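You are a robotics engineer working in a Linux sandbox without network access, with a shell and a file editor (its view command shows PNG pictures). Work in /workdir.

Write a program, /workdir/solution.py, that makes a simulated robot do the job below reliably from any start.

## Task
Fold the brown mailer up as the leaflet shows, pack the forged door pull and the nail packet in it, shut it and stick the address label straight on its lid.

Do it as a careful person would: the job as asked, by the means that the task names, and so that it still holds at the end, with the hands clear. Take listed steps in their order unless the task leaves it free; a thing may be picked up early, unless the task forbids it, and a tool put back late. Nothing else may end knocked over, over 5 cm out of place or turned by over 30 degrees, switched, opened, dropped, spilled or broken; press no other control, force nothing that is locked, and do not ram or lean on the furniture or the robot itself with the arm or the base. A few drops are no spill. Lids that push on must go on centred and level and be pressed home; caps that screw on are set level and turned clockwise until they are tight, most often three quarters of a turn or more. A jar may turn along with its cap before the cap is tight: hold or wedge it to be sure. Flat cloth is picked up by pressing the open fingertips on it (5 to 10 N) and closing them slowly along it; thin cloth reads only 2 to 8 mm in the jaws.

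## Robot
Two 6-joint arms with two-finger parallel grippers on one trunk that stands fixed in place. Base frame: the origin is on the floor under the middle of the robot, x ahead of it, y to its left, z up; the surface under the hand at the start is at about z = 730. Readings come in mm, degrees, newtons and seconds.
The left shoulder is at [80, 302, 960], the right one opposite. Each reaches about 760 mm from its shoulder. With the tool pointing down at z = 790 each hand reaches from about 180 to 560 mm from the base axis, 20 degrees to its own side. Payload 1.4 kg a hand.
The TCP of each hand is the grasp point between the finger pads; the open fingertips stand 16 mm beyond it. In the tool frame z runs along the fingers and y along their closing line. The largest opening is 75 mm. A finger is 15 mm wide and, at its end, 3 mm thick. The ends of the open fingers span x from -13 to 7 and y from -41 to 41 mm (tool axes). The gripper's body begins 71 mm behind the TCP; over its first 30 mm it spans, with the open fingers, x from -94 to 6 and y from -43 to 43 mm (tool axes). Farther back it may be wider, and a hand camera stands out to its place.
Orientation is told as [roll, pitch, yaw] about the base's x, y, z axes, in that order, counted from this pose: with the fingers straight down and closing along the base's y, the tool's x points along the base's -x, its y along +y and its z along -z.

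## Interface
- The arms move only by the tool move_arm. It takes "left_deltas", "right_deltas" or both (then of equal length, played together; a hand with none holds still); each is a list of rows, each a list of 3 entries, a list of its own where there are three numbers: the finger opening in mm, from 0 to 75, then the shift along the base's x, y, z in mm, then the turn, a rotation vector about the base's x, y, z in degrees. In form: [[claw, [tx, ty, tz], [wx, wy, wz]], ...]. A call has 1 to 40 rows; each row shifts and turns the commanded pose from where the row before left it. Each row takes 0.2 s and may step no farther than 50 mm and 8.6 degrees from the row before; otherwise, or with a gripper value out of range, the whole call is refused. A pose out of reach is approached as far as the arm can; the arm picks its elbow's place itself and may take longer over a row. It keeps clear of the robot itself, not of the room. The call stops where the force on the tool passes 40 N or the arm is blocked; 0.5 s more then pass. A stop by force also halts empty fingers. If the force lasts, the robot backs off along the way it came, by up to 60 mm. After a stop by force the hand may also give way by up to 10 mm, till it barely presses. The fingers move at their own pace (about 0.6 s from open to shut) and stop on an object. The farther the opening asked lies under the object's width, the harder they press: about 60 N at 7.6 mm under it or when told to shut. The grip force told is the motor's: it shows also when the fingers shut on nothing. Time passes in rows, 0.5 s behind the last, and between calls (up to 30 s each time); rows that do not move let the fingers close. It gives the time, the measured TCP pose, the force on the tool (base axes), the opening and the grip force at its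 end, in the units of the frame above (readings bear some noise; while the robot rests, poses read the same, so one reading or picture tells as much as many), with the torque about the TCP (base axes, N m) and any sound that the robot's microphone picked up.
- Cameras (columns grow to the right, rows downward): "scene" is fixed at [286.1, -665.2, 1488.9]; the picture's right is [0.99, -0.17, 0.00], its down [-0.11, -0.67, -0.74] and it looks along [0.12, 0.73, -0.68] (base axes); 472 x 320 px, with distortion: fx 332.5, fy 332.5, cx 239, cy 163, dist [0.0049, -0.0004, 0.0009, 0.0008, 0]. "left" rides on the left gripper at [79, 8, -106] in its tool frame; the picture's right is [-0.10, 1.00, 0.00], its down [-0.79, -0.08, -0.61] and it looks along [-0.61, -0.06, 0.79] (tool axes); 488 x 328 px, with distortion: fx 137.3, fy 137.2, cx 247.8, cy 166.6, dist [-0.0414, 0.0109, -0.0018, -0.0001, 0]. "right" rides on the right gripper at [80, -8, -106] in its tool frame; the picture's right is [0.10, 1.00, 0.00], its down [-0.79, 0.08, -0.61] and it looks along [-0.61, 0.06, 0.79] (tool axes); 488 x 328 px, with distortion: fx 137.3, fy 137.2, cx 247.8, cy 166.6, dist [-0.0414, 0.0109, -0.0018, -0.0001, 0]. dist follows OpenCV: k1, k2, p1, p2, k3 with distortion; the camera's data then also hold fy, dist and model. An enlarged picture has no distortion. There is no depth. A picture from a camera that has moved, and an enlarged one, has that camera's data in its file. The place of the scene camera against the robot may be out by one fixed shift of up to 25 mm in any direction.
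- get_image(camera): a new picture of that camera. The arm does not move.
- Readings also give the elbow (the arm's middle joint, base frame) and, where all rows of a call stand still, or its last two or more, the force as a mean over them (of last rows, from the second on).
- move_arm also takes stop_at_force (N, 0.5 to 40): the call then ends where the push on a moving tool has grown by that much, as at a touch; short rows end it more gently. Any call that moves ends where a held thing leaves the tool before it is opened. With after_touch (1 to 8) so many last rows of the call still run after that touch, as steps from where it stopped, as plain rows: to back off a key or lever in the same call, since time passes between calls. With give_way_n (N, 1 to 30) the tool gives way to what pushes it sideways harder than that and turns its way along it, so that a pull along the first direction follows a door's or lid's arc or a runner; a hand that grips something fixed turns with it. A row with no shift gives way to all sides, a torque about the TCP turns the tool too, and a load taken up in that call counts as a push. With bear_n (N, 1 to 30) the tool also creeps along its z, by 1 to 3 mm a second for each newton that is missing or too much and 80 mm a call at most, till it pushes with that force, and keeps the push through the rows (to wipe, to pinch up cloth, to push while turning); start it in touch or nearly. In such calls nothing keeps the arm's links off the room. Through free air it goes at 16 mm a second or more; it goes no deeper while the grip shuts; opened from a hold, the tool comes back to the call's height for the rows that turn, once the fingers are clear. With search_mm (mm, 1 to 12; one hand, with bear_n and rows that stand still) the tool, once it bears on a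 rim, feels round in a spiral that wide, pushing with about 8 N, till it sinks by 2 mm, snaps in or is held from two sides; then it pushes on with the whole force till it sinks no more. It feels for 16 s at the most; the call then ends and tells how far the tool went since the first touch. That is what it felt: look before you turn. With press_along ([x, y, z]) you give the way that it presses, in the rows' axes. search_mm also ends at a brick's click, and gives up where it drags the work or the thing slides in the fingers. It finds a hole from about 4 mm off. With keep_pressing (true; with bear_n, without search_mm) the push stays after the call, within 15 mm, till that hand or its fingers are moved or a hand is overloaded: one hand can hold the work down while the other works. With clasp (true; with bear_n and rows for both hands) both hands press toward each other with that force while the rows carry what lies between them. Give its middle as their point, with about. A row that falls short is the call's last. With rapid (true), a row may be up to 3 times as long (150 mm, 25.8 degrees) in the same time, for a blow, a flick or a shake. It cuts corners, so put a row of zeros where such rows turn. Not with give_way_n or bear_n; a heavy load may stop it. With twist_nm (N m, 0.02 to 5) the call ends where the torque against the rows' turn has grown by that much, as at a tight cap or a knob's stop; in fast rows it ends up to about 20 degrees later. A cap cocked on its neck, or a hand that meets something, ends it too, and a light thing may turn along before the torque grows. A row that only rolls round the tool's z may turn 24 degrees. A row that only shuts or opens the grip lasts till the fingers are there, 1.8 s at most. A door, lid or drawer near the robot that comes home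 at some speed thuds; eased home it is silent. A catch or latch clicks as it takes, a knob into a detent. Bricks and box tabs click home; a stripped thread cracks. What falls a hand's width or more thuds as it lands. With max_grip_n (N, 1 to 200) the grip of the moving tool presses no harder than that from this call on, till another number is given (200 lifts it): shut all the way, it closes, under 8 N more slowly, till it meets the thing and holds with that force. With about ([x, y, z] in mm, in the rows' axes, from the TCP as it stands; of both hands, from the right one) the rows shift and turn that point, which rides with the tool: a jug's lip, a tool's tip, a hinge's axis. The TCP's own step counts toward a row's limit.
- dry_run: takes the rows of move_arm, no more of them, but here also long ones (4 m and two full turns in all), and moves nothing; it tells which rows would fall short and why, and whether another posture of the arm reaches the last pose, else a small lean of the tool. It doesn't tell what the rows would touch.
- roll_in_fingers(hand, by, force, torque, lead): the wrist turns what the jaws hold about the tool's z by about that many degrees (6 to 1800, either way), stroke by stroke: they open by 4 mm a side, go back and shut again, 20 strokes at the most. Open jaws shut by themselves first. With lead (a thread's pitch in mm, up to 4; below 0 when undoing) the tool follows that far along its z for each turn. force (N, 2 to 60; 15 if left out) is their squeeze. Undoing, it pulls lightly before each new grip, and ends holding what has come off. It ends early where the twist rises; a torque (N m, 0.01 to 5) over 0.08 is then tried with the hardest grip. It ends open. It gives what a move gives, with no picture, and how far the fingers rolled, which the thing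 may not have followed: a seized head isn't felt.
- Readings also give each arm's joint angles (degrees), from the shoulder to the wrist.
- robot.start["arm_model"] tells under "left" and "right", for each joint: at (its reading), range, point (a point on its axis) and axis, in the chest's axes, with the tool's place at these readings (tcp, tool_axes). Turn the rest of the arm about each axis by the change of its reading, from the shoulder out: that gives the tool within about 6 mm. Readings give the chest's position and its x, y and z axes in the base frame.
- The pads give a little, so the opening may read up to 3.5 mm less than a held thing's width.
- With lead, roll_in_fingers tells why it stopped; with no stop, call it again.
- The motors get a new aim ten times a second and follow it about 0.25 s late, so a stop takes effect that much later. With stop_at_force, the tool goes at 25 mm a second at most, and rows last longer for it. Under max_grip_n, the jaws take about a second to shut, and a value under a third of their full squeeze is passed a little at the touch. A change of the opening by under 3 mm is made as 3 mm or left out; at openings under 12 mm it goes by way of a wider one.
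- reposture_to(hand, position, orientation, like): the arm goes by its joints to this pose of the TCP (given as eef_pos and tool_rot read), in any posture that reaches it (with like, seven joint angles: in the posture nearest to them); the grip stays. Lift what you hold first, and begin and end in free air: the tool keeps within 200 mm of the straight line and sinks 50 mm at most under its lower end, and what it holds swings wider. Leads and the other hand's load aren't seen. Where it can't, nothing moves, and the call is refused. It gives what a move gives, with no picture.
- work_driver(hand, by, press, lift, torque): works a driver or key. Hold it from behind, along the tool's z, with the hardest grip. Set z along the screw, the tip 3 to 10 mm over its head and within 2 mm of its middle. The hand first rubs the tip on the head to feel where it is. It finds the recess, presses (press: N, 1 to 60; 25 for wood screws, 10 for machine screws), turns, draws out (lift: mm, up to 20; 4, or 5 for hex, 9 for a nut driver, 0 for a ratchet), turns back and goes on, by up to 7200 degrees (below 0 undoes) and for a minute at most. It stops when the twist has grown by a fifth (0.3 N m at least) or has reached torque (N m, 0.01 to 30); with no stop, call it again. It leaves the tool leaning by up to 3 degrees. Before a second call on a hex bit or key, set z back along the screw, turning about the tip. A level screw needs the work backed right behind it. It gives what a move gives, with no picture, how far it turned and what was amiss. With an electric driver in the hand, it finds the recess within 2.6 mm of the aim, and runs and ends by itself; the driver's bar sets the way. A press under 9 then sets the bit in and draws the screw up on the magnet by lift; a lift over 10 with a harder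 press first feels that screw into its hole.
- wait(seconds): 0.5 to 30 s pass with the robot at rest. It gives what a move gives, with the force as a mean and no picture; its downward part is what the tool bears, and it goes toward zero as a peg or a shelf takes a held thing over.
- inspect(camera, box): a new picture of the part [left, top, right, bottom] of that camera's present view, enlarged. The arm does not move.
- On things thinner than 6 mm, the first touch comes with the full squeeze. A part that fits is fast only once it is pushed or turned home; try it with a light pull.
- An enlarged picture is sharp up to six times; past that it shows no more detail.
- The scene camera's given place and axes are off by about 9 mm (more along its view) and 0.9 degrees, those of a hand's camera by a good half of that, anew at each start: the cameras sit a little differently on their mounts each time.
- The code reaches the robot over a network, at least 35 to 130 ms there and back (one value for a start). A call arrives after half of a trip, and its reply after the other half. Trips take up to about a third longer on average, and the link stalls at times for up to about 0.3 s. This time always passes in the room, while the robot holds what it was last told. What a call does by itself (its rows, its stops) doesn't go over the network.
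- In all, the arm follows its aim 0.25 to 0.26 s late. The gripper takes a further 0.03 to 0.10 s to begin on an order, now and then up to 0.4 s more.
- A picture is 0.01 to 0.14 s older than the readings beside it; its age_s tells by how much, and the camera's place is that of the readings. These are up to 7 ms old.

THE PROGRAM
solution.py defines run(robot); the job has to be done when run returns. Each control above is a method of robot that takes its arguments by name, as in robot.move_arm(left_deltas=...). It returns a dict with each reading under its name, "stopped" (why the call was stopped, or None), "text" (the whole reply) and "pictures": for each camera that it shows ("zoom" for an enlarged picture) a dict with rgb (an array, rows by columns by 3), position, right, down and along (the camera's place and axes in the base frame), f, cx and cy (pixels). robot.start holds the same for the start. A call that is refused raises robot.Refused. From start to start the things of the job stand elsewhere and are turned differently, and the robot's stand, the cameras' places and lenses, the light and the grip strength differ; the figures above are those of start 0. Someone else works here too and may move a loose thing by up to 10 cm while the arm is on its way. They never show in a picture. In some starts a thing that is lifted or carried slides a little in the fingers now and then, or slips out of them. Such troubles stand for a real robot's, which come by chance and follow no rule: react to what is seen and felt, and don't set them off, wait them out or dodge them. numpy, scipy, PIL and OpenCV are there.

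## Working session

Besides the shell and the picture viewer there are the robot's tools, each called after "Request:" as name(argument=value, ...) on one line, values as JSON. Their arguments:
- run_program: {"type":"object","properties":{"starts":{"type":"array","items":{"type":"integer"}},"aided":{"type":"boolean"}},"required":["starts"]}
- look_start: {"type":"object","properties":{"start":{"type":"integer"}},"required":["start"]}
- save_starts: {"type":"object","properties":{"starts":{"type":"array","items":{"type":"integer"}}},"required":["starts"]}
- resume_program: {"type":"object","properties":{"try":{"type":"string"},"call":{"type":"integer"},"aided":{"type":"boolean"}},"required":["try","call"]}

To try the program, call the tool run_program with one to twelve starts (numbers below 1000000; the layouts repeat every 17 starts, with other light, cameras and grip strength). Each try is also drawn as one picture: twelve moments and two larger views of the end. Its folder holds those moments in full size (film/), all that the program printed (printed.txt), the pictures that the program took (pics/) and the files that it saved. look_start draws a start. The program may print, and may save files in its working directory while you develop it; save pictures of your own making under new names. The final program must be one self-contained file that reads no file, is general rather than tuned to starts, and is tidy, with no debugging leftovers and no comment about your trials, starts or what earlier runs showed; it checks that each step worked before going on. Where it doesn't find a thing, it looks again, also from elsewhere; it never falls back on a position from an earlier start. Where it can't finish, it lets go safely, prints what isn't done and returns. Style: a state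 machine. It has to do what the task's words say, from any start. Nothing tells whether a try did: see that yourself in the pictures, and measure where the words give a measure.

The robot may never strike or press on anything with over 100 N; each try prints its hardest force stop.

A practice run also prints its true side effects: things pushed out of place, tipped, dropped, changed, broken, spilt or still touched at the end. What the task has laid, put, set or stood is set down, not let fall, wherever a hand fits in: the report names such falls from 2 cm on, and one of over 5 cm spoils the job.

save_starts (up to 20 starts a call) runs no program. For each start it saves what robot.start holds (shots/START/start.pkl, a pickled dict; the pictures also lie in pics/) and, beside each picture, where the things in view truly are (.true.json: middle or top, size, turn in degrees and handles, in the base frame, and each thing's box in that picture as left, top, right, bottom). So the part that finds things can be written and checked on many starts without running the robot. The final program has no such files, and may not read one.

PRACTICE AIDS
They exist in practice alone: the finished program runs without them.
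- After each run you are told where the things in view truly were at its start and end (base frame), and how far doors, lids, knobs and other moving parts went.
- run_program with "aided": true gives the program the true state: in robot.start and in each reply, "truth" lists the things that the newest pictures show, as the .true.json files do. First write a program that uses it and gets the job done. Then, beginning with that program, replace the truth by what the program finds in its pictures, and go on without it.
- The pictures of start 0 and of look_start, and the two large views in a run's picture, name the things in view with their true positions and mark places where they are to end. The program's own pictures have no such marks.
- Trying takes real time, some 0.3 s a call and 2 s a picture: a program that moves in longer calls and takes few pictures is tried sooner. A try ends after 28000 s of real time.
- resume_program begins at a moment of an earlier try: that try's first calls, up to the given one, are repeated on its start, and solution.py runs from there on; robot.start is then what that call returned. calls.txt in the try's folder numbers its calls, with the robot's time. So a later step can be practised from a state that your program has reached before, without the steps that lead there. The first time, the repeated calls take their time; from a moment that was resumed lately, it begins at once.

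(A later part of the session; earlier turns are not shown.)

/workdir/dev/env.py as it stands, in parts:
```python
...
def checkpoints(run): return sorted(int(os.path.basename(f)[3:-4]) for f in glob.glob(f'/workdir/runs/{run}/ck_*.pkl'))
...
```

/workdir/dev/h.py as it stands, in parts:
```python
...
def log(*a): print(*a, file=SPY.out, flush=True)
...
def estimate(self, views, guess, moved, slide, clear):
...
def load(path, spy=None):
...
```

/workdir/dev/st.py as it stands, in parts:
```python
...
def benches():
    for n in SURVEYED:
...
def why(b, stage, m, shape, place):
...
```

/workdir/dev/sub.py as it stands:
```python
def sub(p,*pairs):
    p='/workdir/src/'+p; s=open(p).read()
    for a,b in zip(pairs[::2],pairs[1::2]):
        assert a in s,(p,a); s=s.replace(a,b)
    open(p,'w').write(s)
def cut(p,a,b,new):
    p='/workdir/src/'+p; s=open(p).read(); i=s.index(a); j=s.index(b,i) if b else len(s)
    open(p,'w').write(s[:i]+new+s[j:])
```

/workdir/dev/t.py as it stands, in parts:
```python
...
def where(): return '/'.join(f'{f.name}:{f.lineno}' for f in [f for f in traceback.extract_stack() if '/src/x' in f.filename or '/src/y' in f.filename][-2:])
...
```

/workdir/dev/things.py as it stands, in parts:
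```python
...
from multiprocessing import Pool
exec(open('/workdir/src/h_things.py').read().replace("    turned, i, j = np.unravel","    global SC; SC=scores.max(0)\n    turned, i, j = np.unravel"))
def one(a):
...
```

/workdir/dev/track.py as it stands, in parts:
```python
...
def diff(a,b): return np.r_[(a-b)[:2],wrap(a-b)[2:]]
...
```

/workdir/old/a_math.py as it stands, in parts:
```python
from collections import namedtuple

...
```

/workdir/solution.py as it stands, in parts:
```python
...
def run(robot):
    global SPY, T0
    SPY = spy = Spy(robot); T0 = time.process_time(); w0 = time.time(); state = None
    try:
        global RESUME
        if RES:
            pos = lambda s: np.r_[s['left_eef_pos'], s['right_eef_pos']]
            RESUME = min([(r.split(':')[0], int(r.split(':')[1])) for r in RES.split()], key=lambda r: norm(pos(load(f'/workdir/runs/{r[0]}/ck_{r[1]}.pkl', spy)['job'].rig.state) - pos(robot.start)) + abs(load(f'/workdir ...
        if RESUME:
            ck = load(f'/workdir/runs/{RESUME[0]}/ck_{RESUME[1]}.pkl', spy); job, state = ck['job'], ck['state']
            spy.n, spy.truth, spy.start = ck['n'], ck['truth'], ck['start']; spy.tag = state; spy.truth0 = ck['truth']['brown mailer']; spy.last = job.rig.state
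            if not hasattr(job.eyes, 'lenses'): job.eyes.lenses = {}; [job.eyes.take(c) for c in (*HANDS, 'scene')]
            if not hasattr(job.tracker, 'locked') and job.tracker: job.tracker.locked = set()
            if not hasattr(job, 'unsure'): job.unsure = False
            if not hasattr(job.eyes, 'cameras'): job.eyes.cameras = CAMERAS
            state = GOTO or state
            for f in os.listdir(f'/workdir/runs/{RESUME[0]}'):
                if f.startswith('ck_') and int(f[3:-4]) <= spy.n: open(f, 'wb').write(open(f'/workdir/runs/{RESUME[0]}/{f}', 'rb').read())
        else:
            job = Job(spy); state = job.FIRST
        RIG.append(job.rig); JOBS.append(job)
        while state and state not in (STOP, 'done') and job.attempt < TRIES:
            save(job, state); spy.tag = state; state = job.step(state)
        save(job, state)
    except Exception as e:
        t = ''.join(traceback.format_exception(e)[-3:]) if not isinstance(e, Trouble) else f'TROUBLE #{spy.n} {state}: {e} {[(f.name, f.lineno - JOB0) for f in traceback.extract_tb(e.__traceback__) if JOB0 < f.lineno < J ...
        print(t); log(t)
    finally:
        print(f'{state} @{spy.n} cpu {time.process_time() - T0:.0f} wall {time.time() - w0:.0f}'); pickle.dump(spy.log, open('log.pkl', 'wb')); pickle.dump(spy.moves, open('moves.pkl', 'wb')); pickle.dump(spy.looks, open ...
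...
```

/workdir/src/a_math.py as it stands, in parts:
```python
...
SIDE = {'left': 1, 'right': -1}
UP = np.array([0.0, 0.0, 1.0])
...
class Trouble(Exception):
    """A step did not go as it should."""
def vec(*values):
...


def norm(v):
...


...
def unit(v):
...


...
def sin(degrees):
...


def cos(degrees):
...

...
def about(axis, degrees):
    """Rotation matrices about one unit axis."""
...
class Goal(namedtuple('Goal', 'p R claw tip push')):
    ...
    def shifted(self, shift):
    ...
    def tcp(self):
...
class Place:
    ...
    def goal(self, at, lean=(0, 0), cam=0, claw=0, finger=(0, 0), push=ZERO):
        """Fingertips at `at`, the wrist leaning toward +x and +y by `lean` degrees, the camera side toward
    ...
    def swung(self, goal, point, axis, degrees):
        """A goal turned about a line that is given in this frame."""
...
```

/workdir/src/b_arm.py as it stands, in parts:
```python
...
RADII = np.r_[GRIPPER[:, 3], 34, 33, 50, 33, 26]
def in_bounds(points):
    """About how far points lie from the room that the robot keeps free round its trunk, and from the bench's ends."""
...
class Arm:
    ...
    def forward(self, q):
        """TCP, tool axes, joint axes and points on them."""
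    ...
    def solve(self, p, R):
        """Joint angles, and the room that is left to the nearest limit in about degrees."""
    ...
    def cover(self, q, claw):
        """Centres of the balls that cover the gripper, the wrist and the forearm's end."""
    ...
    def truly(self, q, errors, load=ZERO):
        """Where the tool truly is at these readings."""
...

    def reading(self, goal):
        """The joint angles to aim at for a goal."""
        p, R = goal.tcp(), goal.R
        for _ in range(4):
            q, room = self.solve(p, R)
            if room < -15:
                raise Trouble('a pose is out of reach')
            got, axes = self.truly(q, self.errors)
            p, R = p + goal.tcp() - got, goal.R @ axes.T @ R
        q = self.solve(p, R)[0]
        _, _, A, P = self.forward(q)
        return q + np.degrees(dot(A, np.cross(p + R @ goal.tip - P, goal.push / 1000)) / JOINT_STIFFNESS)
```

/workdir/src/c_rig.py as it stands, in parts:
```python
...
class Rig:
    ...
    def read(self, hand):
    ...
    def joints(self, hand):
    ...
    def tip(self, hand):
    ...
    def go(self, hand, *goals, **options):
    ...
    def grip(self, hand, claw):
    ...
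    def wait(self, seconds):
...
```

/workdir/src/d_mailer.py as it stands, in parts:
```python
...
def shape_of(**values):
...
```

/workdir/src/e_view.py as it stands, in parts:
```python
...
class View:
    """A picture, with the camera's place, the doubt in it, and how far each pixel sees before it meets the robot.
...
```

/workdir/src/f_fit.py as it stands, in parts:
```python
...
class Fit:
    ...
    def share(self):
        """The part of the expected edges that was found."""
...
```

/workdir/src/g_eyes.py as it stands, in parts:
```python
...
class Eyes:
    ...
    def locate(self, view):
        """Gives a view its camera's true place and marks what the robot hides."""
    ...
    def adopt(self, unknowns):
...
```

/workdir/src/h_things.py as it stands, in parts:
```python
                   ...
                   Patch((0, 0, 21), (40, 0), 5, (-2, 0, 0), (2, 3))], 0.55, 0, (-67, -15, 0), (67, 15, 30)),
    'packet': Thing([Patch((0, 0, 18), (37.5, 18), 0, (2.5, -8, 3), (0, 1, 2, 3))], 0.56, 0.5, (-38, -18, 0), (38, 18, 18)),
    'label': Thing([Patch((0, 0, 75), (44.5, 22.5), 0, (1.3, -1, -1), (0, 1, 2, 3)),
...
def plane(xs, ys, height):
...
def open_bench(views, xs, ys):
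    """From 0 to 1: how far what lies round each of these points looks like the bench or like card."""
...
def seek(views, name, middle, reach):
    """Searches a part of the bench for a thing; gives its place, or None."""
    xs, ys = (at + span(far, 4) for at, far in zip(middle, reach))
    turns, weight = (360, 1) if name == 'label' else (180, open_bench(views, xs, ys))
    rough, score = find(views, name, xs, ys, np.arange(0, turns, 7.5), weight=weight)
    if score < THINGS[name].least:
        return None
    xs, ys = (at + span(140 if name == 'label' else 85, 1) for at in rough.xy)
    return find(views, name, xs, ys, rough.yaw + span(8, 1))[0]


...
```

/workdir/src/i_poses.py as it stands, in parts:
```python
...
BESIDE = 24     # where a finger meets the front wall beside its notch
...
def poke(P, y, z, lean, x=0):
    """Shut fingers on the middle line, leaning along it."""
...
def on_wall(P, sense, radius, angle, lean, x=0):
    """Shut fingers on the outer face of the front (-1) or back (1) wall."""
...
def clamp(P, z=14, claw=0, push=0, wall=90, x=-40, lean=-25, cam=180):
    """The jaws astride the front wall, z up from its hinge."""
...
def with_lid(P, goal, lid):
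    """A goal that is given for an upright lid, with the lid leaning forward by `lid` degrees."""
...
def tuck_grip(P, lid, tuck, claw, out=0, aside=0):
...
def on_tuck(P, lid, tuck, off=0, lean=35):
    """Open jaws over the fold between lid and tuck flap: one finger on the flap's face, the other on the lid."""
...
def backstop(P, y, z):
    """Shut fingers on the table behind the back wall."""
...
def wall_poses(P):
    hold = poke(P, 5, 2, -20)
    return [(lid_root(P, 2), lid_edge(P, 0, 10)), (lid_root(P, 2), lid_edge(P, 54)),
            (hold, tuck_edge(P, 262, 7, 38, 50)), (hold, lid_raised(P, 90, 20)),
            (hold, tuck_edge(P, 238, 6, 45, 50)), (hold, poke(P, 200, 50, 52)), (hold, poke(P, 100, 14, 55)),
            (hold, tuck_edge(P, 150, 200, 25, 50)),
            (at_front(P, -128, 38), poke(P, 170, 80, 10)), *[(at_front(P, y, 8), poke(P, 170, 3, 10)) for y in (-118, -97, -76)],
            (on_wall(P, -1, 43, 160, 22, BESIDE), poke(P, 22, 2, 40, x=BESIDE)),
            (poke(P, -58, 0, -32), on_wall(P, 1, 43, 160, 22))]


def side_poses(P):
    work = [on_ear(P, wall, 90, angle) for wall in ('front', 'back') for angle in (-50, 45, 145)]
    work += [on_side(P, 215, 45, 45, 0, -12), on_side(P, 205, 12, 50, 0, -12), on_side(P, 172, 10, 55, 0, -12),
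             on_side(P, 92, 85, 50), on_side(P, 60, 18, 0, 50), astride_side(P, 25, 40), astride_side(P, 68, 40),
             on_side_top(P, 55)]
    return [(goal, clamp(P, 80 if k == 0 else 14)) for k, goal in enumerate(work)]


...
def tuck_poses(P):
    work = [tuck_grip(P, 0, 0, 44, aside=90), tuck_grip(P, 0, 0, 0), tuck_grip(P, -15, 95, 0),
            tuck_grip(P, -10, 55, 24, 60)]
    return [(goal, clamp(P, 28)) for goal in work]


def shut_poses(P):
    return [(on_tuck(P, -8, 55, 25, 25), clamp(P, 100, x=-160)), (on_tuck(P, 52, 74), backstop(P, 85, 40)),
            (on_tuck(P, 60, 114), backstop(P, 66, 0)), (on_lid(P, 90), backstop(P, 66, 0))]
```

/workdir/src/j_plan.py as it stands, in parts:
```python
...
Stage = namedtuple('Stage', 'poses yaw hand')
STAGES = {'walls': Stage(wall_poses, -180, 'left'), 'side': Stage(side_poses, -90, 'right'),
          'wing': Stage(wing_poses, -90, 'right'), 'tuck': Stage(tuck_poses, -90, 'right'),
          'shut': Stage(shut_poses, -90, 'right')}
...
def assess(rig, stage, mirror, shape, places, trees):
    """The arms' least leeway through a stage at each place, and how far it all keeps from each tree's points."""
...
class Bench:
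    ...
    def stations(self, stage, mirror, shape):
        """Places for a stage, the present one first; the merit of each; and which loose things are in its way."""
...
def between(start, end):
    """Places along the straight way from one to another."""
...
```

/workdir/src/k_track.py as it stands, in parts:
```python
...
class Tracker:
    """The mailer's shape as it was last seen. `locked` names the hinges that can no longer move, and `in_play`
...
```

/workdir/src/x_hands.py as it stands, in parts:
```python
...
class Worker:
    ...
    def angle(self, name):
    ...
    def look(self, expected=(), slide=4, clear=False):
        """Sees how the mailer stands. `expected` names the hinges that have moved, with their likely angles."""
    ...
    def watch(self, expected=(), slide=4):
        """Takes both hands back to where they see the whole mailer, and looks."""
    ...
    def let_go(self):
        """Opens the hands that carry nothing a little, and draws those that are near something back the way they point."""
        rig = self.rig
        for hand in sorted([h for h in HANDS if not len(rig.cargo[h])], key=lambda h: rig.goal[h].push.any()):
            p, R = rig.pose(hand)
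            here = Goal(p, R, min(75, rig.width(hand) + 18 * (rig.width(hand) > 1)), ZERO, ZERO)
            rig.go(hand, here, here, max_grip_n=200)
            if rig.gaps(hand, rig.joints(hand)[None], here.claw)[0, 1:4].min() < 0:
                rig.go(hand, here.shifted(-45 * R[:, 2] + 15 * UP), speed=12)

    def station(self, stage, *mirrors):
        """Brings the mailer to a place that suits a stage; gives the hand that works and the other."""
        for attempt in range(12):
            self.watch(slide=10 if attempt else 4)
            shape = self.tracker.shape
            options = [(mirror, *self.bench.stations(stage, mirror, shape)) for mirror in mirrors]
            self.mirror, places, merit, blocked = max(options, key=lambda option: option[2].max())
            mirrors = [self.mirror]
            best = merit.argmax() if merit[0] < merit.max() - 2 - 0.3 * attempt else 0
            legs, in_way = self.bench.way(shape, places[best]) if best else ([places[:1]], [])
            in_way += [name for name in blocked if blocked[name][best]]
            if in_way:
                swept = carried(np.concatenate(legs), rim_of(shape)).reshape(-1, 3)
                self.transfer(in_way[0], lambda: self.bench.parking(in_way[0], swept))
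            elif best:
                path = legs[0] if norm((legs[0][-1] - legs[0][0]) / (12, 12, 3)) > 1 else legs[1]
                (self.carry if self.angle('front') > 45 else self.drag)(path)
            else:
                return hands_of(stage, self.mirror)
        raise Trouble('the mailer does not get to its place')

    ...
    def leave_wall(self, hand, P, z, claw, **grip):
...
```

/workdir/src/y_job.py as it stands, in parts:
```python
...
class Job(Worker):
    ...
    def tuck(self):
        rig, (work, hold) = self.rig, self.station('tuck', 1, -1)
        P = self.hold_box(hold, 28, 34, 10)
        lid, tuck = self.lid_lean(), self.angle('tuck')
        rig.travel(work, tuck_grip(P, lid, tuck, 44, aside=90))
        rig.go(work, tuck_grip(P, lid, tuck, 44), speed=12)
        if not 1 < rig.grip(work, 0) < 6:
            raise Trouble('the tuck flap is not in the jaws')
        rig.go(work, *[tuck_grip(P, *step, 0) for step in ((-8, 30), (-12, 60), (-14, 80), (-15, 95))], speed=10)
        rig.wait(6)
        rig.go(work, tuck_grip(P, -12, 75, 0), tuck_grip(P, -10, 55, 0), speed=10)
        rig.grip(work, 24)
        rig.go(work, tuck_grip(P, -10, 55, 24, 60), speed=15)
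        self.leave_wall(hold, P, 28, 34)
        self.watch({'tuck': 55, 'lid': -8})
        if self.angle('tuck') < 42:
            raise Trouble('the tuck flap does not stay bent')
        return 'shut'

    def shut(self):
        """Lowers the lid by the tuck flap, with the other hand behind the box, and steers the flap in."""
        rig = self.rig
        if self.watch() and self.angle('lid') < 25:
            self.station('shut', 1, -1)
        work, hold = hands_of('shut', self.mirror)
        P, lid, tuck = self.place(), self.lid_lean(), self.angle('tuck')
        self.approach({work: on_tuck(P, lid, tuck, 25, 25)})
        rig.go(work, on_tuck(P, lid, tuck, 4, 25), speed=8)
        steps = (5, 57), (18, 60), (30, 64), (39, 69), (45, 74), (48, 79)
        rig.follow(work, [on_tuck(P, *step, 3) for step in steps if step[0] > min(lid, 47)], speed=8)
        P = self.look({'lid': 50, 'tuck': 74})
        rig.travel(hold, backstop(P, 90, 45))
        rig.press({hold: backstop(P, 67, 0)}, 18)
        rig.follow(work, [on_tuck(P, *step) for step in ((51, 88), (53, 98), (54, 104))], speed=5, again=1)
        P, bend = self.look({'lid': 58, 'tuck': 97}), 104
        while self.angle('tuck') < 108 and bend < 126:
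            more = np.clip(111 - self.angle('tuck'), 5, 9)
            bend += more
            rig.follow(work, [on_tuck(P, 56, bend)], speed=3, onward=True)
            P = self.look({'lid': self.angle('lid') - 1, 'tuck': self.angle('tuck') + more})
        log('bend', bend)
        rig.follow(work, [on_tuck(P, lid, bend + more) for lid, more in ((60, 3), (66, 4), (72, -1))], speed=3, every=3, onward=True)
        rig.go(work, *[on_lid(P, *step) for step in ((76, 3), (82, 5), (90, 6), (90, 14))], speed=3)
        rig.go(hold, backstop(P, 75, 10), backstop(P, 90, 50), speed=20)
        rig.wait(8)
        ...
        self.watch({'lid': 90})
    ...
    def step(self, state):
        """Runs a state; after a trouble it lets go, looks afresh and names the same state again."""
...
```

```bash
cd /workdir; export OMP_NUM_THREADS=1; cat > /tmp/e.py <<'E'
exec(open('/workdir/dev/sub.py').read())
sub('h_things.py',"""(180, open_bench(views, xs, ys))
""","""(180, np.maximum(open_bench(views, xs, ys), there))
""","""    turns, weight = (360, 1)""","""    there = norm(plane(xs, ys, 0)[..., :2] - middle) < 30
    turns, weight = (360, 1)""","(0, 1, 2, 3))], 0.56, 0.5","(0, 1, 2, 3))], 0.52, 0.5")
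sub('x_hands.py',"""            best = merit.argmax() if merit[0] < merit.max() - 2 - 0.3 * attempt else 0
""","""            best = merit.argmax()
            if merit[0] > merit[best] - 2 - 0.3 * attempt or len(between(shape[:3], places[best])) < 3 + attempt // 4:
                best = 0
""")
cut('x_hands.py',"            rig.go(hand, here, here, max_grip_n=200)","    def station","""            with suppress(Trouble):
                rig.go(hand, here, here, max_grip_n=200)
            gaps = rig.gaps(hand, rig.joints(hand)[None], here.claw)[0]
            with suppress(Trouble):
                if gaps[1:4].min() < 0:
                    rig.go(hand, here.shifted(-45 * R[:, 2] + 15 * UP), speed=12)
                elif gaps[-1] < 20:
                    rig.go(hand, here.shifted(vec(0, 30 * SIDE[hand], 15)), speed=12)

""")
cut('b_arm.py',"    def reading(self, goal):","        _, _, A, P = self.forward(q)","""    def aimed(self, goal):
        \"\"\"The pose that is read when the tool truly is at a goal.\"\"\"
        p, R = goal.tcp(), goal.R
        for _ in range(4):
            q, room = self.solve(p, R)
            if room < -15:
                raise Trouble('a pose is out of reach')
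            got, axes = self.truly(q, self.errors)
            p, R = p + goal.tcp() - got, goal.R @ axes.T @ R
        return p, R

    def reading(self, goal):
        \"\"\"The joint angles to aim at for a goal. A hand that would come too near the trunk leans away about its tip.\"\"\"
        p, R = self.aimed(goal)
        balls = self.cover(self.solve(p, R)[0], goal.claw)
        lack = np.where(balls[:, 0] < 230, 4 + RADII - in_bounds(balls), 0)
        if lack.max() > 0:
            away = np.cross(balls[lack.argmax()] - goal.p, (1, 0, 0))
            p, R = self.aimed(goal._replace(R=about(unit(away), min(12, np.degrees(lack.max() / norm(away)))) @ goal.R))
        q = self.solve(p, R)[0]
""")
sub('i_poses.py',"for angle in (-50, 45, 145)]","for angle in (-60, 45, 145)]",
"""            (on_wall(P, -1, 43, 160, 22, BESIDE), poke(P, 22, 2, 40, x=BESIDE)),
""","""            *[(on_wall(P, -1, *step, BESIDE), poke(P, 22, 2, 40, x=BESIDE)) for step in ((30, 25, 55), (43, 160, 22))],
""","tuck_grip(P, -15, 95, 0),\n            tuck_grip(P, -10, 55, 24, 60)]","tuck_grip(P, -22, 114, 0),\n            tuck_grip(P, -12, 66, 24, 60)]",
"[(on_tuck(P, -8, 55, 25, 25), clamp(P, 100, x=-160)), (on_tuck(P, 52, 74), backstop(P, 85, 40)),\n            (on_tuck(P, 60, 114)","[(on_tuck(P, -8, 62, 25, 25), clamp(P, 100, x=-160)), (on_tuck(P, 49, 76), backstop(P, 85, 40)),\n            (on_tuck(P, 72, 116)")
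cut('y_job.py',"        rig.go(work, *[tuck_grip(P, *step, 0) for step in ((-8, 30)","            raise Trouble('the tuck flap does not stay bent')","""        steps = (-8, 30), (-12, 60), (-16, 80), (-20, 100), (-22, 114)
        rig.go(work, *[tuck_grip(P, *step, 0) for step in steps if step[1] > tuck], speed=10)
        rig.wait(7)
        rig.go(work, tuck_grip(P, -17, 88, 0), tuck_grip(P, -12, 66, 0), speed=10)
        rig.grip(work, 24)
        rig.go(work, tuck_grip(P, -12, 66, 24, 60), speed=15)
        self.leave_wall(hold, P, 28, 34)
        self.watch({'tuck': 62, 'lid': -8})
        if self.angle('tuck') < 48:
""")
sub('y_job.py',"steps = (5, 57), (18, 60), (30, 64), (39, 69), (45, 74), (48, 79)","steps = (5, 64), (18, 66), (30, 68), (40, 71), (46, 74), (49, 77)",
"min(lid, 47)","min(lid, 48)","((51, 88), (53, 98), (54, 104))], speed=5, again=1)","((53, 87), (56, 97), (57, 105))], speed=5, again=1)",
"self.look({'lid': 58, 'tuck': 97}), 104","self.look({'lid': 59, 'tuck': 98}), 105","on_tuck(P, 56, bend)","on_tuck(P, 58, bend)","((60, 3), (66, 4), (72, -1))","((61, 3), (66, 4), (72, -1))")
E
python3 /tmp/e.py; head -14 src/a_math.py; sed -i 's/^from collections import namedtuple/from collections import namedtuple\nfrom contextlib import suppress/' src/a_math.py; grep -n "def about" -A4 src/a_math.py; cat > /tmp/g.py <<'E'
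import sys; A=int(sys.argv[1]); sys.argv=['x']
exec(open('/workdir/dev/st.py').read())
for n,b,flat in list(benches())[A::2]:
    s=f'{n}:'; b.places={'label':b.places['label']}
    for stage,ang in (('walls',{}),('side',dict(front=90,back=90)),('tuck',{'front':90,'back':90,**{k+m:90 for k in ('front ear','back ear','outer','top','inner','wing') for m in '+-'}}),('shut',{'front':90,'back':90,'tuck':60,**{k+m:90 for k in ('front ear','back ear','outer','top','inner','wing') for m in '+-'}})):
        s+=' '+stage
        for m in (1,-1):
            sh=shape_of(x=380,y=40,yaw=STAGES[stage].yaw if m>0 else 180-STAGES[stage].yaw,**ang); p,merit,_=b.stations(stage,m,sh); s+=f' {merit.max():.0f}'
    print(s,flush=True)
E
python3 /tmp/g.py 0 > /tmp/a & python3 /tmp/g.py 1 > /tmp/b; wait; cat /tmp/a /tmp/b
```

```text
from collections import Counter, namedtuple
from copy import copy

import cv2
import numpy as np
from scipy import ndimage
from scipy.spatial import cKDTree
from scipy.spatial.transform import Rotation

TABLE = 730.0
HANDS = ('left', 'right')
CAMERAS = (*HANDS, 'scene')
OTHER = {'left': 'right', 'right': 'left'}
SIDE = {'left': 1, 'right': -1}
78:def about(axis, degrees):
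79-    """Rotation matrices about one unit axis."""
80-    K = np.cross(np.eye(3), axis)
81-    degrees = np.asarray(degrees, float)[..., None, None]
82-    return np.eye(3) + sin(degrees) * K + (1 - cos(degrees)) * (K @ K)
0: walls -0 11 side 12 14 tuck 6 2 shut 13 13
2: walls 6 11 side 13 13 tuck 6 2 shut 13 13
4: walls 7 11 side 12 13 tuck 6 2 shut 13 13
6: walls 9 11 side 13 13 tuck 6 3 shut 13 13
8: walls -12 9 side 1 12 tuck 6 -28 shut 10 11
11: walls 6 11 side 12 13 tuck 6 -0 shut 13 13
13: walls 9 11 side 11 13 tuck 5 1 shut 13 12
15: walls 3 11 side 13 13 tuck 6 5 shut 13 13
1: walls -2 10 side 11 13 tuck 7 -0 shut 12 12
3: walls 5 10 side 13 13 tuck 6 4 shut -9 -10
5: walls -0 11 side 10 13 tuck 6 -3 shut 13 12
7: walls 2 11 side 13 13 tuck 6 5 shut 13 13
10: walls 10 11 side 13 13 tuck 6 5 shut 13 13
12: walls 2 11 side 12 13 tuck 6 4 shut 8 8
14: walls -13 1 side -1 11 tuck 6 -27 shut 9 10
16: walls -11 8 side 10 13 tuck 6 -5 shut 13 12
```

```bash
cd /workdir; export OMP_NUM_THREADS=1; cat > /tmp/g.py <<'E'
import sys; sys.argv=['x']
exec(open('/workdir/dev/st.py').read())
box={'front':90,'back':90,**{k+m:90 for k in ('front ear','back ear','outer','top','inner','wing') for m in '+-'}}
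for n,b,flat in benches():
    b.places={'label':b.places['label']}
    for stage,ang,m in {0:[('tuck',box,1)],14:[('walls',{},-1),('side',dict(front=90,back=90),1)],8:[('side',dict(front=90,back=90),1)]}.get(n,[]):
        sh=shape_of(x=380,y=40,yaw=STAGES[stage].yaw if m>0 else 180-STAGES[stage].yaw,**ang); p,merit,_=b.stations(stage,m,sh); k=merit.argmax(); print(n,stage,p[k],merit[k].round(),why(b,stage,m,sh,p[k]),assess(b.rig,stage,m,sh,p[k:k+1],[])[1])
    if n==0:
        for lid,t,lean in ((-15,95,40),(-22,114,40),(-30,114,40),(-22,114,30),(-22,114,50)):
            def tg(P,lid,tuck,claw,out=0,aside=0):
                goal = P.goal((30 + aside + out * sin(lean), 54, 175 + out * cos(lean)), lean=(lean, 0), claw=claw)
                return with_lid(P, P.swung(goal, (0, 54, 156.8), (1, 0, 0), tuck), lid)
            STAGES['t']=Stage(lambda P:[(g,clamp(P,28)) for g in (tg(P,0,0,44,aside=90),tg(P,0,0,0),tg(P,lid,t,0),tg(P,-12,66,24,60))],-90,'right')
            sh=shape_of(x=380,y=40,yaw=-90,**box); p,merit,_=b.stations('t',1,sh); k=merit.argmax(); print(lid,t,lean,p[k],merit[k].round(),why(b,'t',1,sh,p[k]),assess(b.rig,'t',1,sh,p[k:k+1],[])[1])
E
python3 /tmp/g.py
```

```text
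0 tuck [ 427.  180. -106.] 6.0 right: room 15@1 bounds 38@2 free 35@0 left: room 15@0 bounds 118@0 free 35@0 rim 85 [-0.4]
-15 95 40 [420.  80. -90.] 12.0 right: room 16@2 bounds 49@2 free 35@0 left: room 54@0 bounds 110@0 free 35@0 rim 85 [7.]
-22 114 40 [ 427.  180. -106.] 6.0 right: room 15@1 bounds 38@2 free 35@0 left: room 15@0 bounds 118@0 free 35@0 rim 85 [-0.4]
-30 114 40 [440. 100. -95.] 11.0 right: room 16@2 bounds 58@3 free 35@0 left: room 43@0 bounds 117@0 free 35@0 rim 85 [5.5]
-22 114 30 [ 427.  140. -114.] -1.0 right: room 13@1 bounds 33@2 free 35@0 left: room 13@0 bounds 130@0 free 35@0 rim 85 [-15.1]
-22 114 50 [ 467.  173. -103.] 10.0 right: room 16@2 bounds 76@2 free 35@0 left: room 19@0 bounds 144@0 free 35@0 rim 85 [16.9]
8 side [347. 260. -71.] 1.0 right: room 7@11 bounds 18@0 free 14@7 left: room 24@1 bounds 45@0 free 35@0 rim 85 [30.4]
14 walls [320. 153. 352.] 1.0 right: room 8@0 bounds 1@12 free 14@12 left: room 12@5 bounds 43@12 free 35@0 rim 85 [2.6]
14 side [340. 267. -74.] -1.0 right: room 6@11 bounds 0@0 free 11@7 left: room 24@1 bounds 47@0 free 35@0 rim 85 [30.4]
```

```bash
cd /workdir; export OMP_NUM_THREADS=1; cat > /tmp/e.py <<'E'
exec(open('/workdir/dev/sub.py').read())
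sub('i_poses.py',"tuck_grip(P, -22, 114, 0),\n            tuck_grip(P, -12, 66, 24, 60)]","tuck_grip(P, -29, 114, 0),\n            tuck_grip(P, -14, 66, 24, 60)]")
sub('y_job.py',"(-8, 30), (-12, 60), (-16, 80), (-20, 100), (-22, 114)","(-8, 30), (-14, 60), (-20, 80), (-26, 100), (-29, 114)",
"tuck_grip(P, -17, 88, 0), tuck_grip(P, -12, 66, 0)","tuck_grip(P, -21, 88, 0), tuck_grip(P, -14, 66, 0)","tuck_grip(P, -12, 66, 24, 60), speed","tuck_grip(P, -14, 66, 24, 60), speed","{'tuck': 62, 'lid': -8}","{'tuck': 62, 'lid': -11}")
E
python3 /tmp/e.py; GOTO=tuck RES="083_start0:669" STOP=take_label TRIES=1 ./b; sed -i "s/^        RIG.append(job.rig); JOBS.append(job)/&\n        for rows in ([[30,[0,0,10],[0,0,0]]],[[30,[0,0,10],[0,0,0]],[30,[-300,0,-100],[0,0,0]]]): log({k:v for k,v in robot.dry_run(right_deltas=rows).items()})/" solution.py
```

```text
(no output)
```

Request:
resume_program(try="083_start0", call=669, aided=true)

```text
start 0: the program ran to its end; ended at 1437 s after 104 calls; force stops 0; side effects: none; picture: runs/087_start0/film.png
truly, at the start (base frame, mm): brown mailer middle [461.0, 122.0, 731.0], turned -144.0 degrees; forged door pull middle [532.0, 425.0, 744.0], turned -133.0 degrees; brown mailer inside top [463.0, 119.0, 733.0], turned -144.0 degrees; nail packet middle [419.0, 307.0, 739.0], turned 31.0 degrees; address label middle [386.0, -305.0, 805.0], turned -126.0 degrees; brown mailer right inner wall middle [322.0, 22.0, 731.0], turned to 0.0 degrees (shut 90.0, open 0.0); brown mailer right wall top middle [345.0, 39.0, 731.0], turned to 0.0 degrees (shut 90.0, open 0.0); brown mailer right outer wall middle [369.0, 56.0, 731.0], turned to -0.0 degrees (shut 90.0, open 0.0); brown mailer right back ear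 middle [419.0, -4.0, 731.0], turned to 0.0 degrees (shut 90.0, open 0.0); brown mailer front wall middle [415.0, 187.0, 731.0], turned to 0.0 degrees (shut 90.0, open 0.0); brown mailer left front ear middle [503.0, 249.0, 731.0], turned to -0.0 degrees (shut 90.0, open 0.0); brown mailer right front ear middle [327.0, 122.0, 731.0], turned to -0.0 degrees (shut 90.0, open 0.0); brown mailer right lid wing middle [477.0, -62.0, 731.0], turned to 0.0 degrees (shut 90.0, open 0.0); brown mailer left outer wall middle [553.0, 189.0, 731.0], turned to -0.0 degrees (shut 90.0, open 0.0); brown mailer left wall top middle [577.0, 206.0, 731.0], turned to 0.0 degrees (shut 90.0, open 0.0); brown mailer back wall middle [508.0, 58.0, 731.0], turned to -0.0 degrees (shut 90.0, open 0.0)
truly, at the end (base frame, mm): brown mailer middle [438.0, 31.0, 731.0], turned -85.0 degrees; address label middle [386.0, -305.0, 805.0], turned -126.0 degrees; brown mailer left wall top middle [432.0, 116.0, 783.0], turned to 84.3 degrees (shut 90.0, open 0.0); brown mailer lid middle [439.0, 31.0, 780.0], turned to 91.1 degrees (shut 90.0, open 0.0); brown mailer left lid wing middle [432.0, 107.0, 762.0], turned to 93.8 degrees (shut 90.0, open 0.0); brown mailer right wall top middle [445.0, -54.0, 783.0], turned to 80.7 degrees (shut 90.0, open 0.0); brown mailer left inner wall middle [432.0, 112.0, 758.0], turned to 94.8 degrees (shut 90.0, open 0.0); brown mailer left outer wall middle [431.0, 119.0, 757.0], turned to 89.5 degrees (shut 90.0, open 0.0); brown mailer front wall middle [384.0, 27.0, 757.0], turned to 89.1 degrees (shut 90.0, open 0.0); brown mailer tuck flap middle [387.0, 27.0, 756.0], turned to 88.4 degrees (shut 90.0, open 0.0); brown mailer left front ear middle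 [401.0, 114.0, 756.0], turned to 89.5 degrees (shut 90.0, open 0.0); brown mailer right lid wing middle [444.0, -44.0, 762.0], turned to 96.2 degrees (shut 90.0, open 0.0); brown mailer right inner wall middle [445.0, -50.0, 759.0], turned to 98.4 degrees (shut 90.0, open 0.0); brown mailer back wall middle [492.0, 35.0, 757.0], turned to 91.4 degrees (shut 90.0, open 0.0); brown mailer right outer wall middle [445.0, -57.0, 757.0], turned to 89.5 degrees (shut 90.0, open 0.0); label feeder middle [435.0, -341.0, 767.0], turned -126.0 degrees
truly, parts that move: brown mailer right inner wall turns from 90 (shut) to 0 (open) degrees: 0 at the start, 0 to 98.5 on the way, 98.4 at the end; brown mailer right wall top turns from 90 (shut) to 0 (open) degrees: 0 at the start, 0 to 80.7 on the way, 80.7 at the end; brown mailer right outer wall turns from 90 (shut) to 0 (open) degrees: -0 at the start, -0 to 89.5 on the way, 89.5 at the end; brown mailer right back ear turns from 90 (shut) to 0 (open) degrees: 0 at the start, 0 to 0 on the way, 0 at the end; brown mailer front wall turns from 90 (shut) to 0 (open) degrees: 0 at the start, 0 to 91.5 on the way, 89.1 at the end; brown mailer left front ear turns from 90 (shut) to 0 (open) degrees: -0 at the start, -0 to 89.5 on the way, 89.5 at the end; brown mailer right front ear turns from 90 (shut) to 0 (open) degrees: -0 at the start, -0 to 89.5 on the way, 89.5 at the end; brown mailer right lid wing turns from 90 (shut) to 0 (open) degrees: 0 at the start, 0 to 96.3 on the way, 96.2 at the end
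resumes ('083_start0', 669)
take_label @771 cpu 40 wall 273
```

```bash
cd /workdir; r=$(ls runs | tail -1); head -2 runs/$r/trace.txt | cut -c1-900;  ./tr $r 669 800 | sed -E 's/fe\+90[^E]*ERR//g; s/lF[^r]*//g' | tr ';' '\n' | grep -E "^#|shut|bend|TROUB" | tr '\n' ';'
```

```text
{'stopped': None, 'text': 'every row is in reach', 'every row is in reach': '', 'truth': [{'name': 'brown mailer', 'centre': [420.0, 88.0, 731.0], 'size': [176.0, 108.0, 3.0], 'yaw': -92.0, 'tilt': 0, 'foot_top_z': [730.0, 733.0]}, {'name': 'forged door pull', 'centre': [400.0, 88.0, 747.0], 'size': [134.0, 29.0, 30.0], 'yaw': 89.0, 'tilt': 0, 'foot_top_z': [732.0, 762.0]}, {'name': 'brown mailer inside', 'top': [424.0, 88.0, 733.0], 'size': [132.0, 81.0], 'yaw': -92.0}, {'name': 'nail packet', 'centre': [438.0, 88.0, 742.0], 'size': [75.0, 36.0, 18.0], 'yaw': -93.0, 'tilt': 0, 'foot_top_z': [733.0, 751.0]}, {'name': 'address label', 'centre': [386.0, -305.0, 805.0], 'size': [89.0, 45.0, 0.0], 'yaw': -126.0, 'tilt': 0, 'foot_top_z': [805.0, 806.0]}, {'name': 'brown mailer tuck flap', 'centre': [465.0, 86.0, 902.0], 'handles': [[455.0, 87.0, 912.0]], 'moves': 'turns', 'axis': [-0.03, -1.0
{'stopped': None, 'text': "right hand would fall short: row 2 (row 2: the arm would meet the robot's body; short by 107.0 mm and 0.0 degrees; no clear posture reaches the last pose from here)", 'right hand would fall short': "row 2 (row 2: the arm would meet the robot's body; short by 107.0 mm and 0.0 degrees; no clear posture reaches the last pose from here)", 'truth': [{'name': 'brown mailer', 'centre': [420.0, 88.0, 731.0], 'size': [176.0, 108.0, 3.0], 'yaw': -92.0, 'tilt': 0, 'foot_top_z': [730.0, 733.0]}, {'name': 'forged door pull', 'centre': [400.0, 88.0, 747.0], 'size': [134.0, 29.0, 30.0], 'yaw': 89.0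, 'tilt': 0, 'foot_top_z': [732.0, 762.0]}, {'name': 'brown mailer inside', 'top': [424.0, 88.0, 733.0], 'size': [132.0, 81.0], 'yaw': -92.0}, {'name': 'nail packet', 'centre': [438.0, 88.0, 742.0], 'size': [75.0, 36.0, 18.0], 'yaw': -93.0, 'tilt': 0, 'foot_top_z': [733.0, 751.0]}, 
#672 watch (413,89,-92) fr90 ba90 li-3 tu50  [0.4 -1.4 0.2] 0.74;#686 watch (438,118,-94) fr90 ba90 tu50  [0.3 -2.1 0.3] 0.74;#694 hold_box (438,117,-93) fr91 ba89 tu50  [-1.1 -0.9 -0.1] 0.70;#710 watch (438,119,-93) fr90 ba89 li-3 tu58  [0.8 -1.5 0.4] 0.77;== shut @710 cpu 16;#713 watch (438,119,-93) fr90 ba89 li-3 tu58  [0.7 -1.5 0.4] 0.75;#716 watch (438,119,-93) fr90 ba89 li-3 tu58  [0.6 -1.5 0.4] 0.75;#730 watch (416,31,-90) fr90 ba89 tu58  [0.6 -1.6 0.3] 0.78;732 shut:611/approach:179 rF[-9 -7 -4] g38.1;733 shut:612 rF[9 6 1] g38.1;734 shut:614 rF[8 3 1] g38.1;735 shut:614 rF[0 0 8] g37.8;736 shut:614 rF[-2 -1 6] g37.8;#739 shut (432,33,-86) fr90 ba91 li58 tu63  [-11.4 0.2 -2.5] 0.36 tuck:16 BAD;740 shut:616 rF[-2 -1 3] g37.8;741 shut:617 rF[-2 0 4] g37.8;742 shut:617 rF[-3 -2 4] g37.8;743 shut:617 rF[-2 -2 3] g37.8;744 shut:618 rF[0 0 6] g38.1;745 shut:618 rF[2 2 -1] g38.1;746 shut:618 rF[-6 -5 3] g38.1;#749 shut (433,33,-86) fr90 ba92 li57 tu88  [-6.6 1.7 -1.7] 0.36 lid:11 tuck:8;750 shut:623 rF[-7 -5 3] g38.1;#753 shut (432,33,-86) fr90 ba92 li57 tu102  [1.9 2.3 -0.2] 0.45 lid:18 tuck:-7;754 shut:623 rF[-8 -6 4] g38.1;#757 shut (432,33,-86) fr90 ba92 li58 tu115  [2. 2. 0.2] 0.49 lid:18 tuck:-14 BAD;758 shut:623 rF[-8 -4 2] g38.1;#761 shut (432,33,-86) fr90 ba92 li56 tu124  [1.9 2. 0.3] 0.53 lid:20 tuck:-16 BAD;bend 132.0;762 shut:626 rF[1 2 -1] g38.1;763 shut:627 rF[1 0 10] g50.0;764 shut:628 rF[-1 0 9] g49.7;765 wait shut:629 rF[-1 0 9] g50.0;766 shut:630 rF[0 2 -4] g49.7;#771 watch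 (431,32,-85) fr89 ba92 li91 tu88  [0.8 0.1 -0.5] 0.77;
```

```bash
cd /workdir; export OMP_NUM_THREADS=1; cat > dev/sh2.py <<'E'
import sys; ARGS=sys.argv[1:]; sys.argv=sys.argv[:1]
exec(open('/workdir/dev/track.py').read())
def looks2(run):
    K=pickle.load(open(f'/workdir/runs/{run}/looks.pkl','rb')); L={l['n']:l for l in pickle.load(open(f'/workdir/runs/{run}/log.pkl','rb'))}
    job=load(f'/workdir/runs/{run}/ck_{checkpoints(run)[1]}.pkl')['job']; rig,eyes=job.rig,job.eyes
    def views(k):
        eyes.adopt(k['unknowns']); eyes.wood=k['wood']; V=[]
        for j,load_ in enumerate(k['loads']):
            l=L[k['n']-len(k['loads'])+1+j]; rig.state=l['state']; v=View(l['pic'],l['cam'],rig); v.load=load_; V.append(eyes.locate(v))
        return V
    return K,views,eyes
for run in ARGS:
    K,views,eyes=looks2(run); T=Tracker(eyes); s=run[:3]+run[-2:]; ks=[k for k in K if k['where'].startswith('shut') and 'watch' not in k['where'] and 'station' not in k['where']][:5]; last=None
    for i,k in enumerate(ks):
        if i and k['n']-ks[i-1]['n']>12: break
        T.locked=k['locked']; T.in_play=['lid','tuck']; g=k['guess'].copy()
        if i: g[:3]=last[:3]
        if i>1: g[5:7]=last[5:7]+(-1,7)
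        t0=time.process_time(); f=T.estimate(views(k),g,k['expected'],8 if i==0 else 4,True); last=f.shape; d=diff(last,k['true']); o=diff(k['got'],k['true'])
        s+=f" | {k['true'][5]:.0f},{k['true'][6]:.0f}: {norm(d[:2]):.0f} {d[5]:.0f} {d[6]:.0f} ({o[5]:.0f} {o[6]:.0f}) {f.share():.1f} {time.process_time()-t0:.0f}s"
    print(s,flush=True)
E
python3 dev/sh2.py 087_start0 085_start0 084_start0 083_start{0,1,2} > /tmp/a & python3 dev/sh2.py 083_start{4,8,11,12,16} 081_start{3,7} > /tmp/b; wait; cat /tmp/a /tmp/b
```

```text
087t0 | 58,63: 1 2 -1 (-6 16) 0.7 3s | 57,88: 1 2 -2 (11 8) 0.6 3s | 57,102: 2 2 -0 (18 -7) 0.6 8s | 58,115: 3 3 3 (18 -14) 0.6 8s | 56,124: 3 3 -23 (20 -16) 0.6 2s
085t0 | 56,65: 1 2 0 (-4 11) 0.7 3s | 62,104: 3 3 -7 (4 -7) 0.7 2s | 45,136: 3 2 -19 (16 -25) 0.5 7s
084t0 | 55,68: 1 2 -0 (-3 2) 0.7 3s | 65,96: 3 3 -2 (3 -1) 0.6 5s | 58,119: 3 3 5 (3 -3) 0.6 2s
083t0 | 54,61: 2 2 -4 (1 7) 0.6 2s | 67,74: 2 4 -2 (2 -1) 0.6 7s | 76,52: 3 1 0 (-10 47) 0.5 8s
083t1 | 50,72: 2 3 -4 (3 -4) 0.7 2s | 59,92: 1 3 -1 (3 -1) 0.6 3s | 60,106: 1 2 -5 (2 -5) 0.6 3s
083t2 | 50,70: 4 2 -2 (2 -4) 0.7 2s | 59,91: 2 1 -0 (2 -1) 0.6 2s | 64,98: 3 2 -2 (2 -3) 0.7 2s
083t4 | 48,72: 1 3 -6 (3 -4) 0.7 3s | 57,94: 2 3 -2 (3 -2) 0.7 3s | 58,104: 1 3 -1 (4 -1) 0.7 2s
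083t8 | 50,70: 2 2 -1 (2 -1) 0.7 3s | 60,93: 2 2 -1 (3 -2) 0.7 3s | 61,102: 1 3 -3 (3 -3) 0.6 3s
08311 | 52,70: 2 3 -4 (3 -4) 0.7 3s | 61,89: 2 2 0 (2 0) 0.7 3s | 64,103: 1 3 -3 (3 -3) 0.8 2s
08312 | 52,72: 5 1 0 (2 -2) 0.6 2s | 63,85: 3 2 1 (2 1) 0.7 2s | 64,95: 8 2 7 (2 -0) 0.6 3s
08316 | 52,68: 2 3 -4 (3 -4) 0.7 3s | 58,98: 2 3 -4 (3 -4) 0.7 3s
081t3 | 48,71: 3 -1 2 (-2 2) 0.7 2s | 57,92: 1 -2 3 (-2 3) 0.6 8s | 61,103: 2 -2 1 (-2 1) 0.6 2s
081t7 | 49,74: 1 -2 1 (-2 2) 0.7 2s | 58,91: 6 -2 -0 (-1 2) 0.6 5s | 62,100: 4 -2 2 (-0 2) 0.7 2s
```

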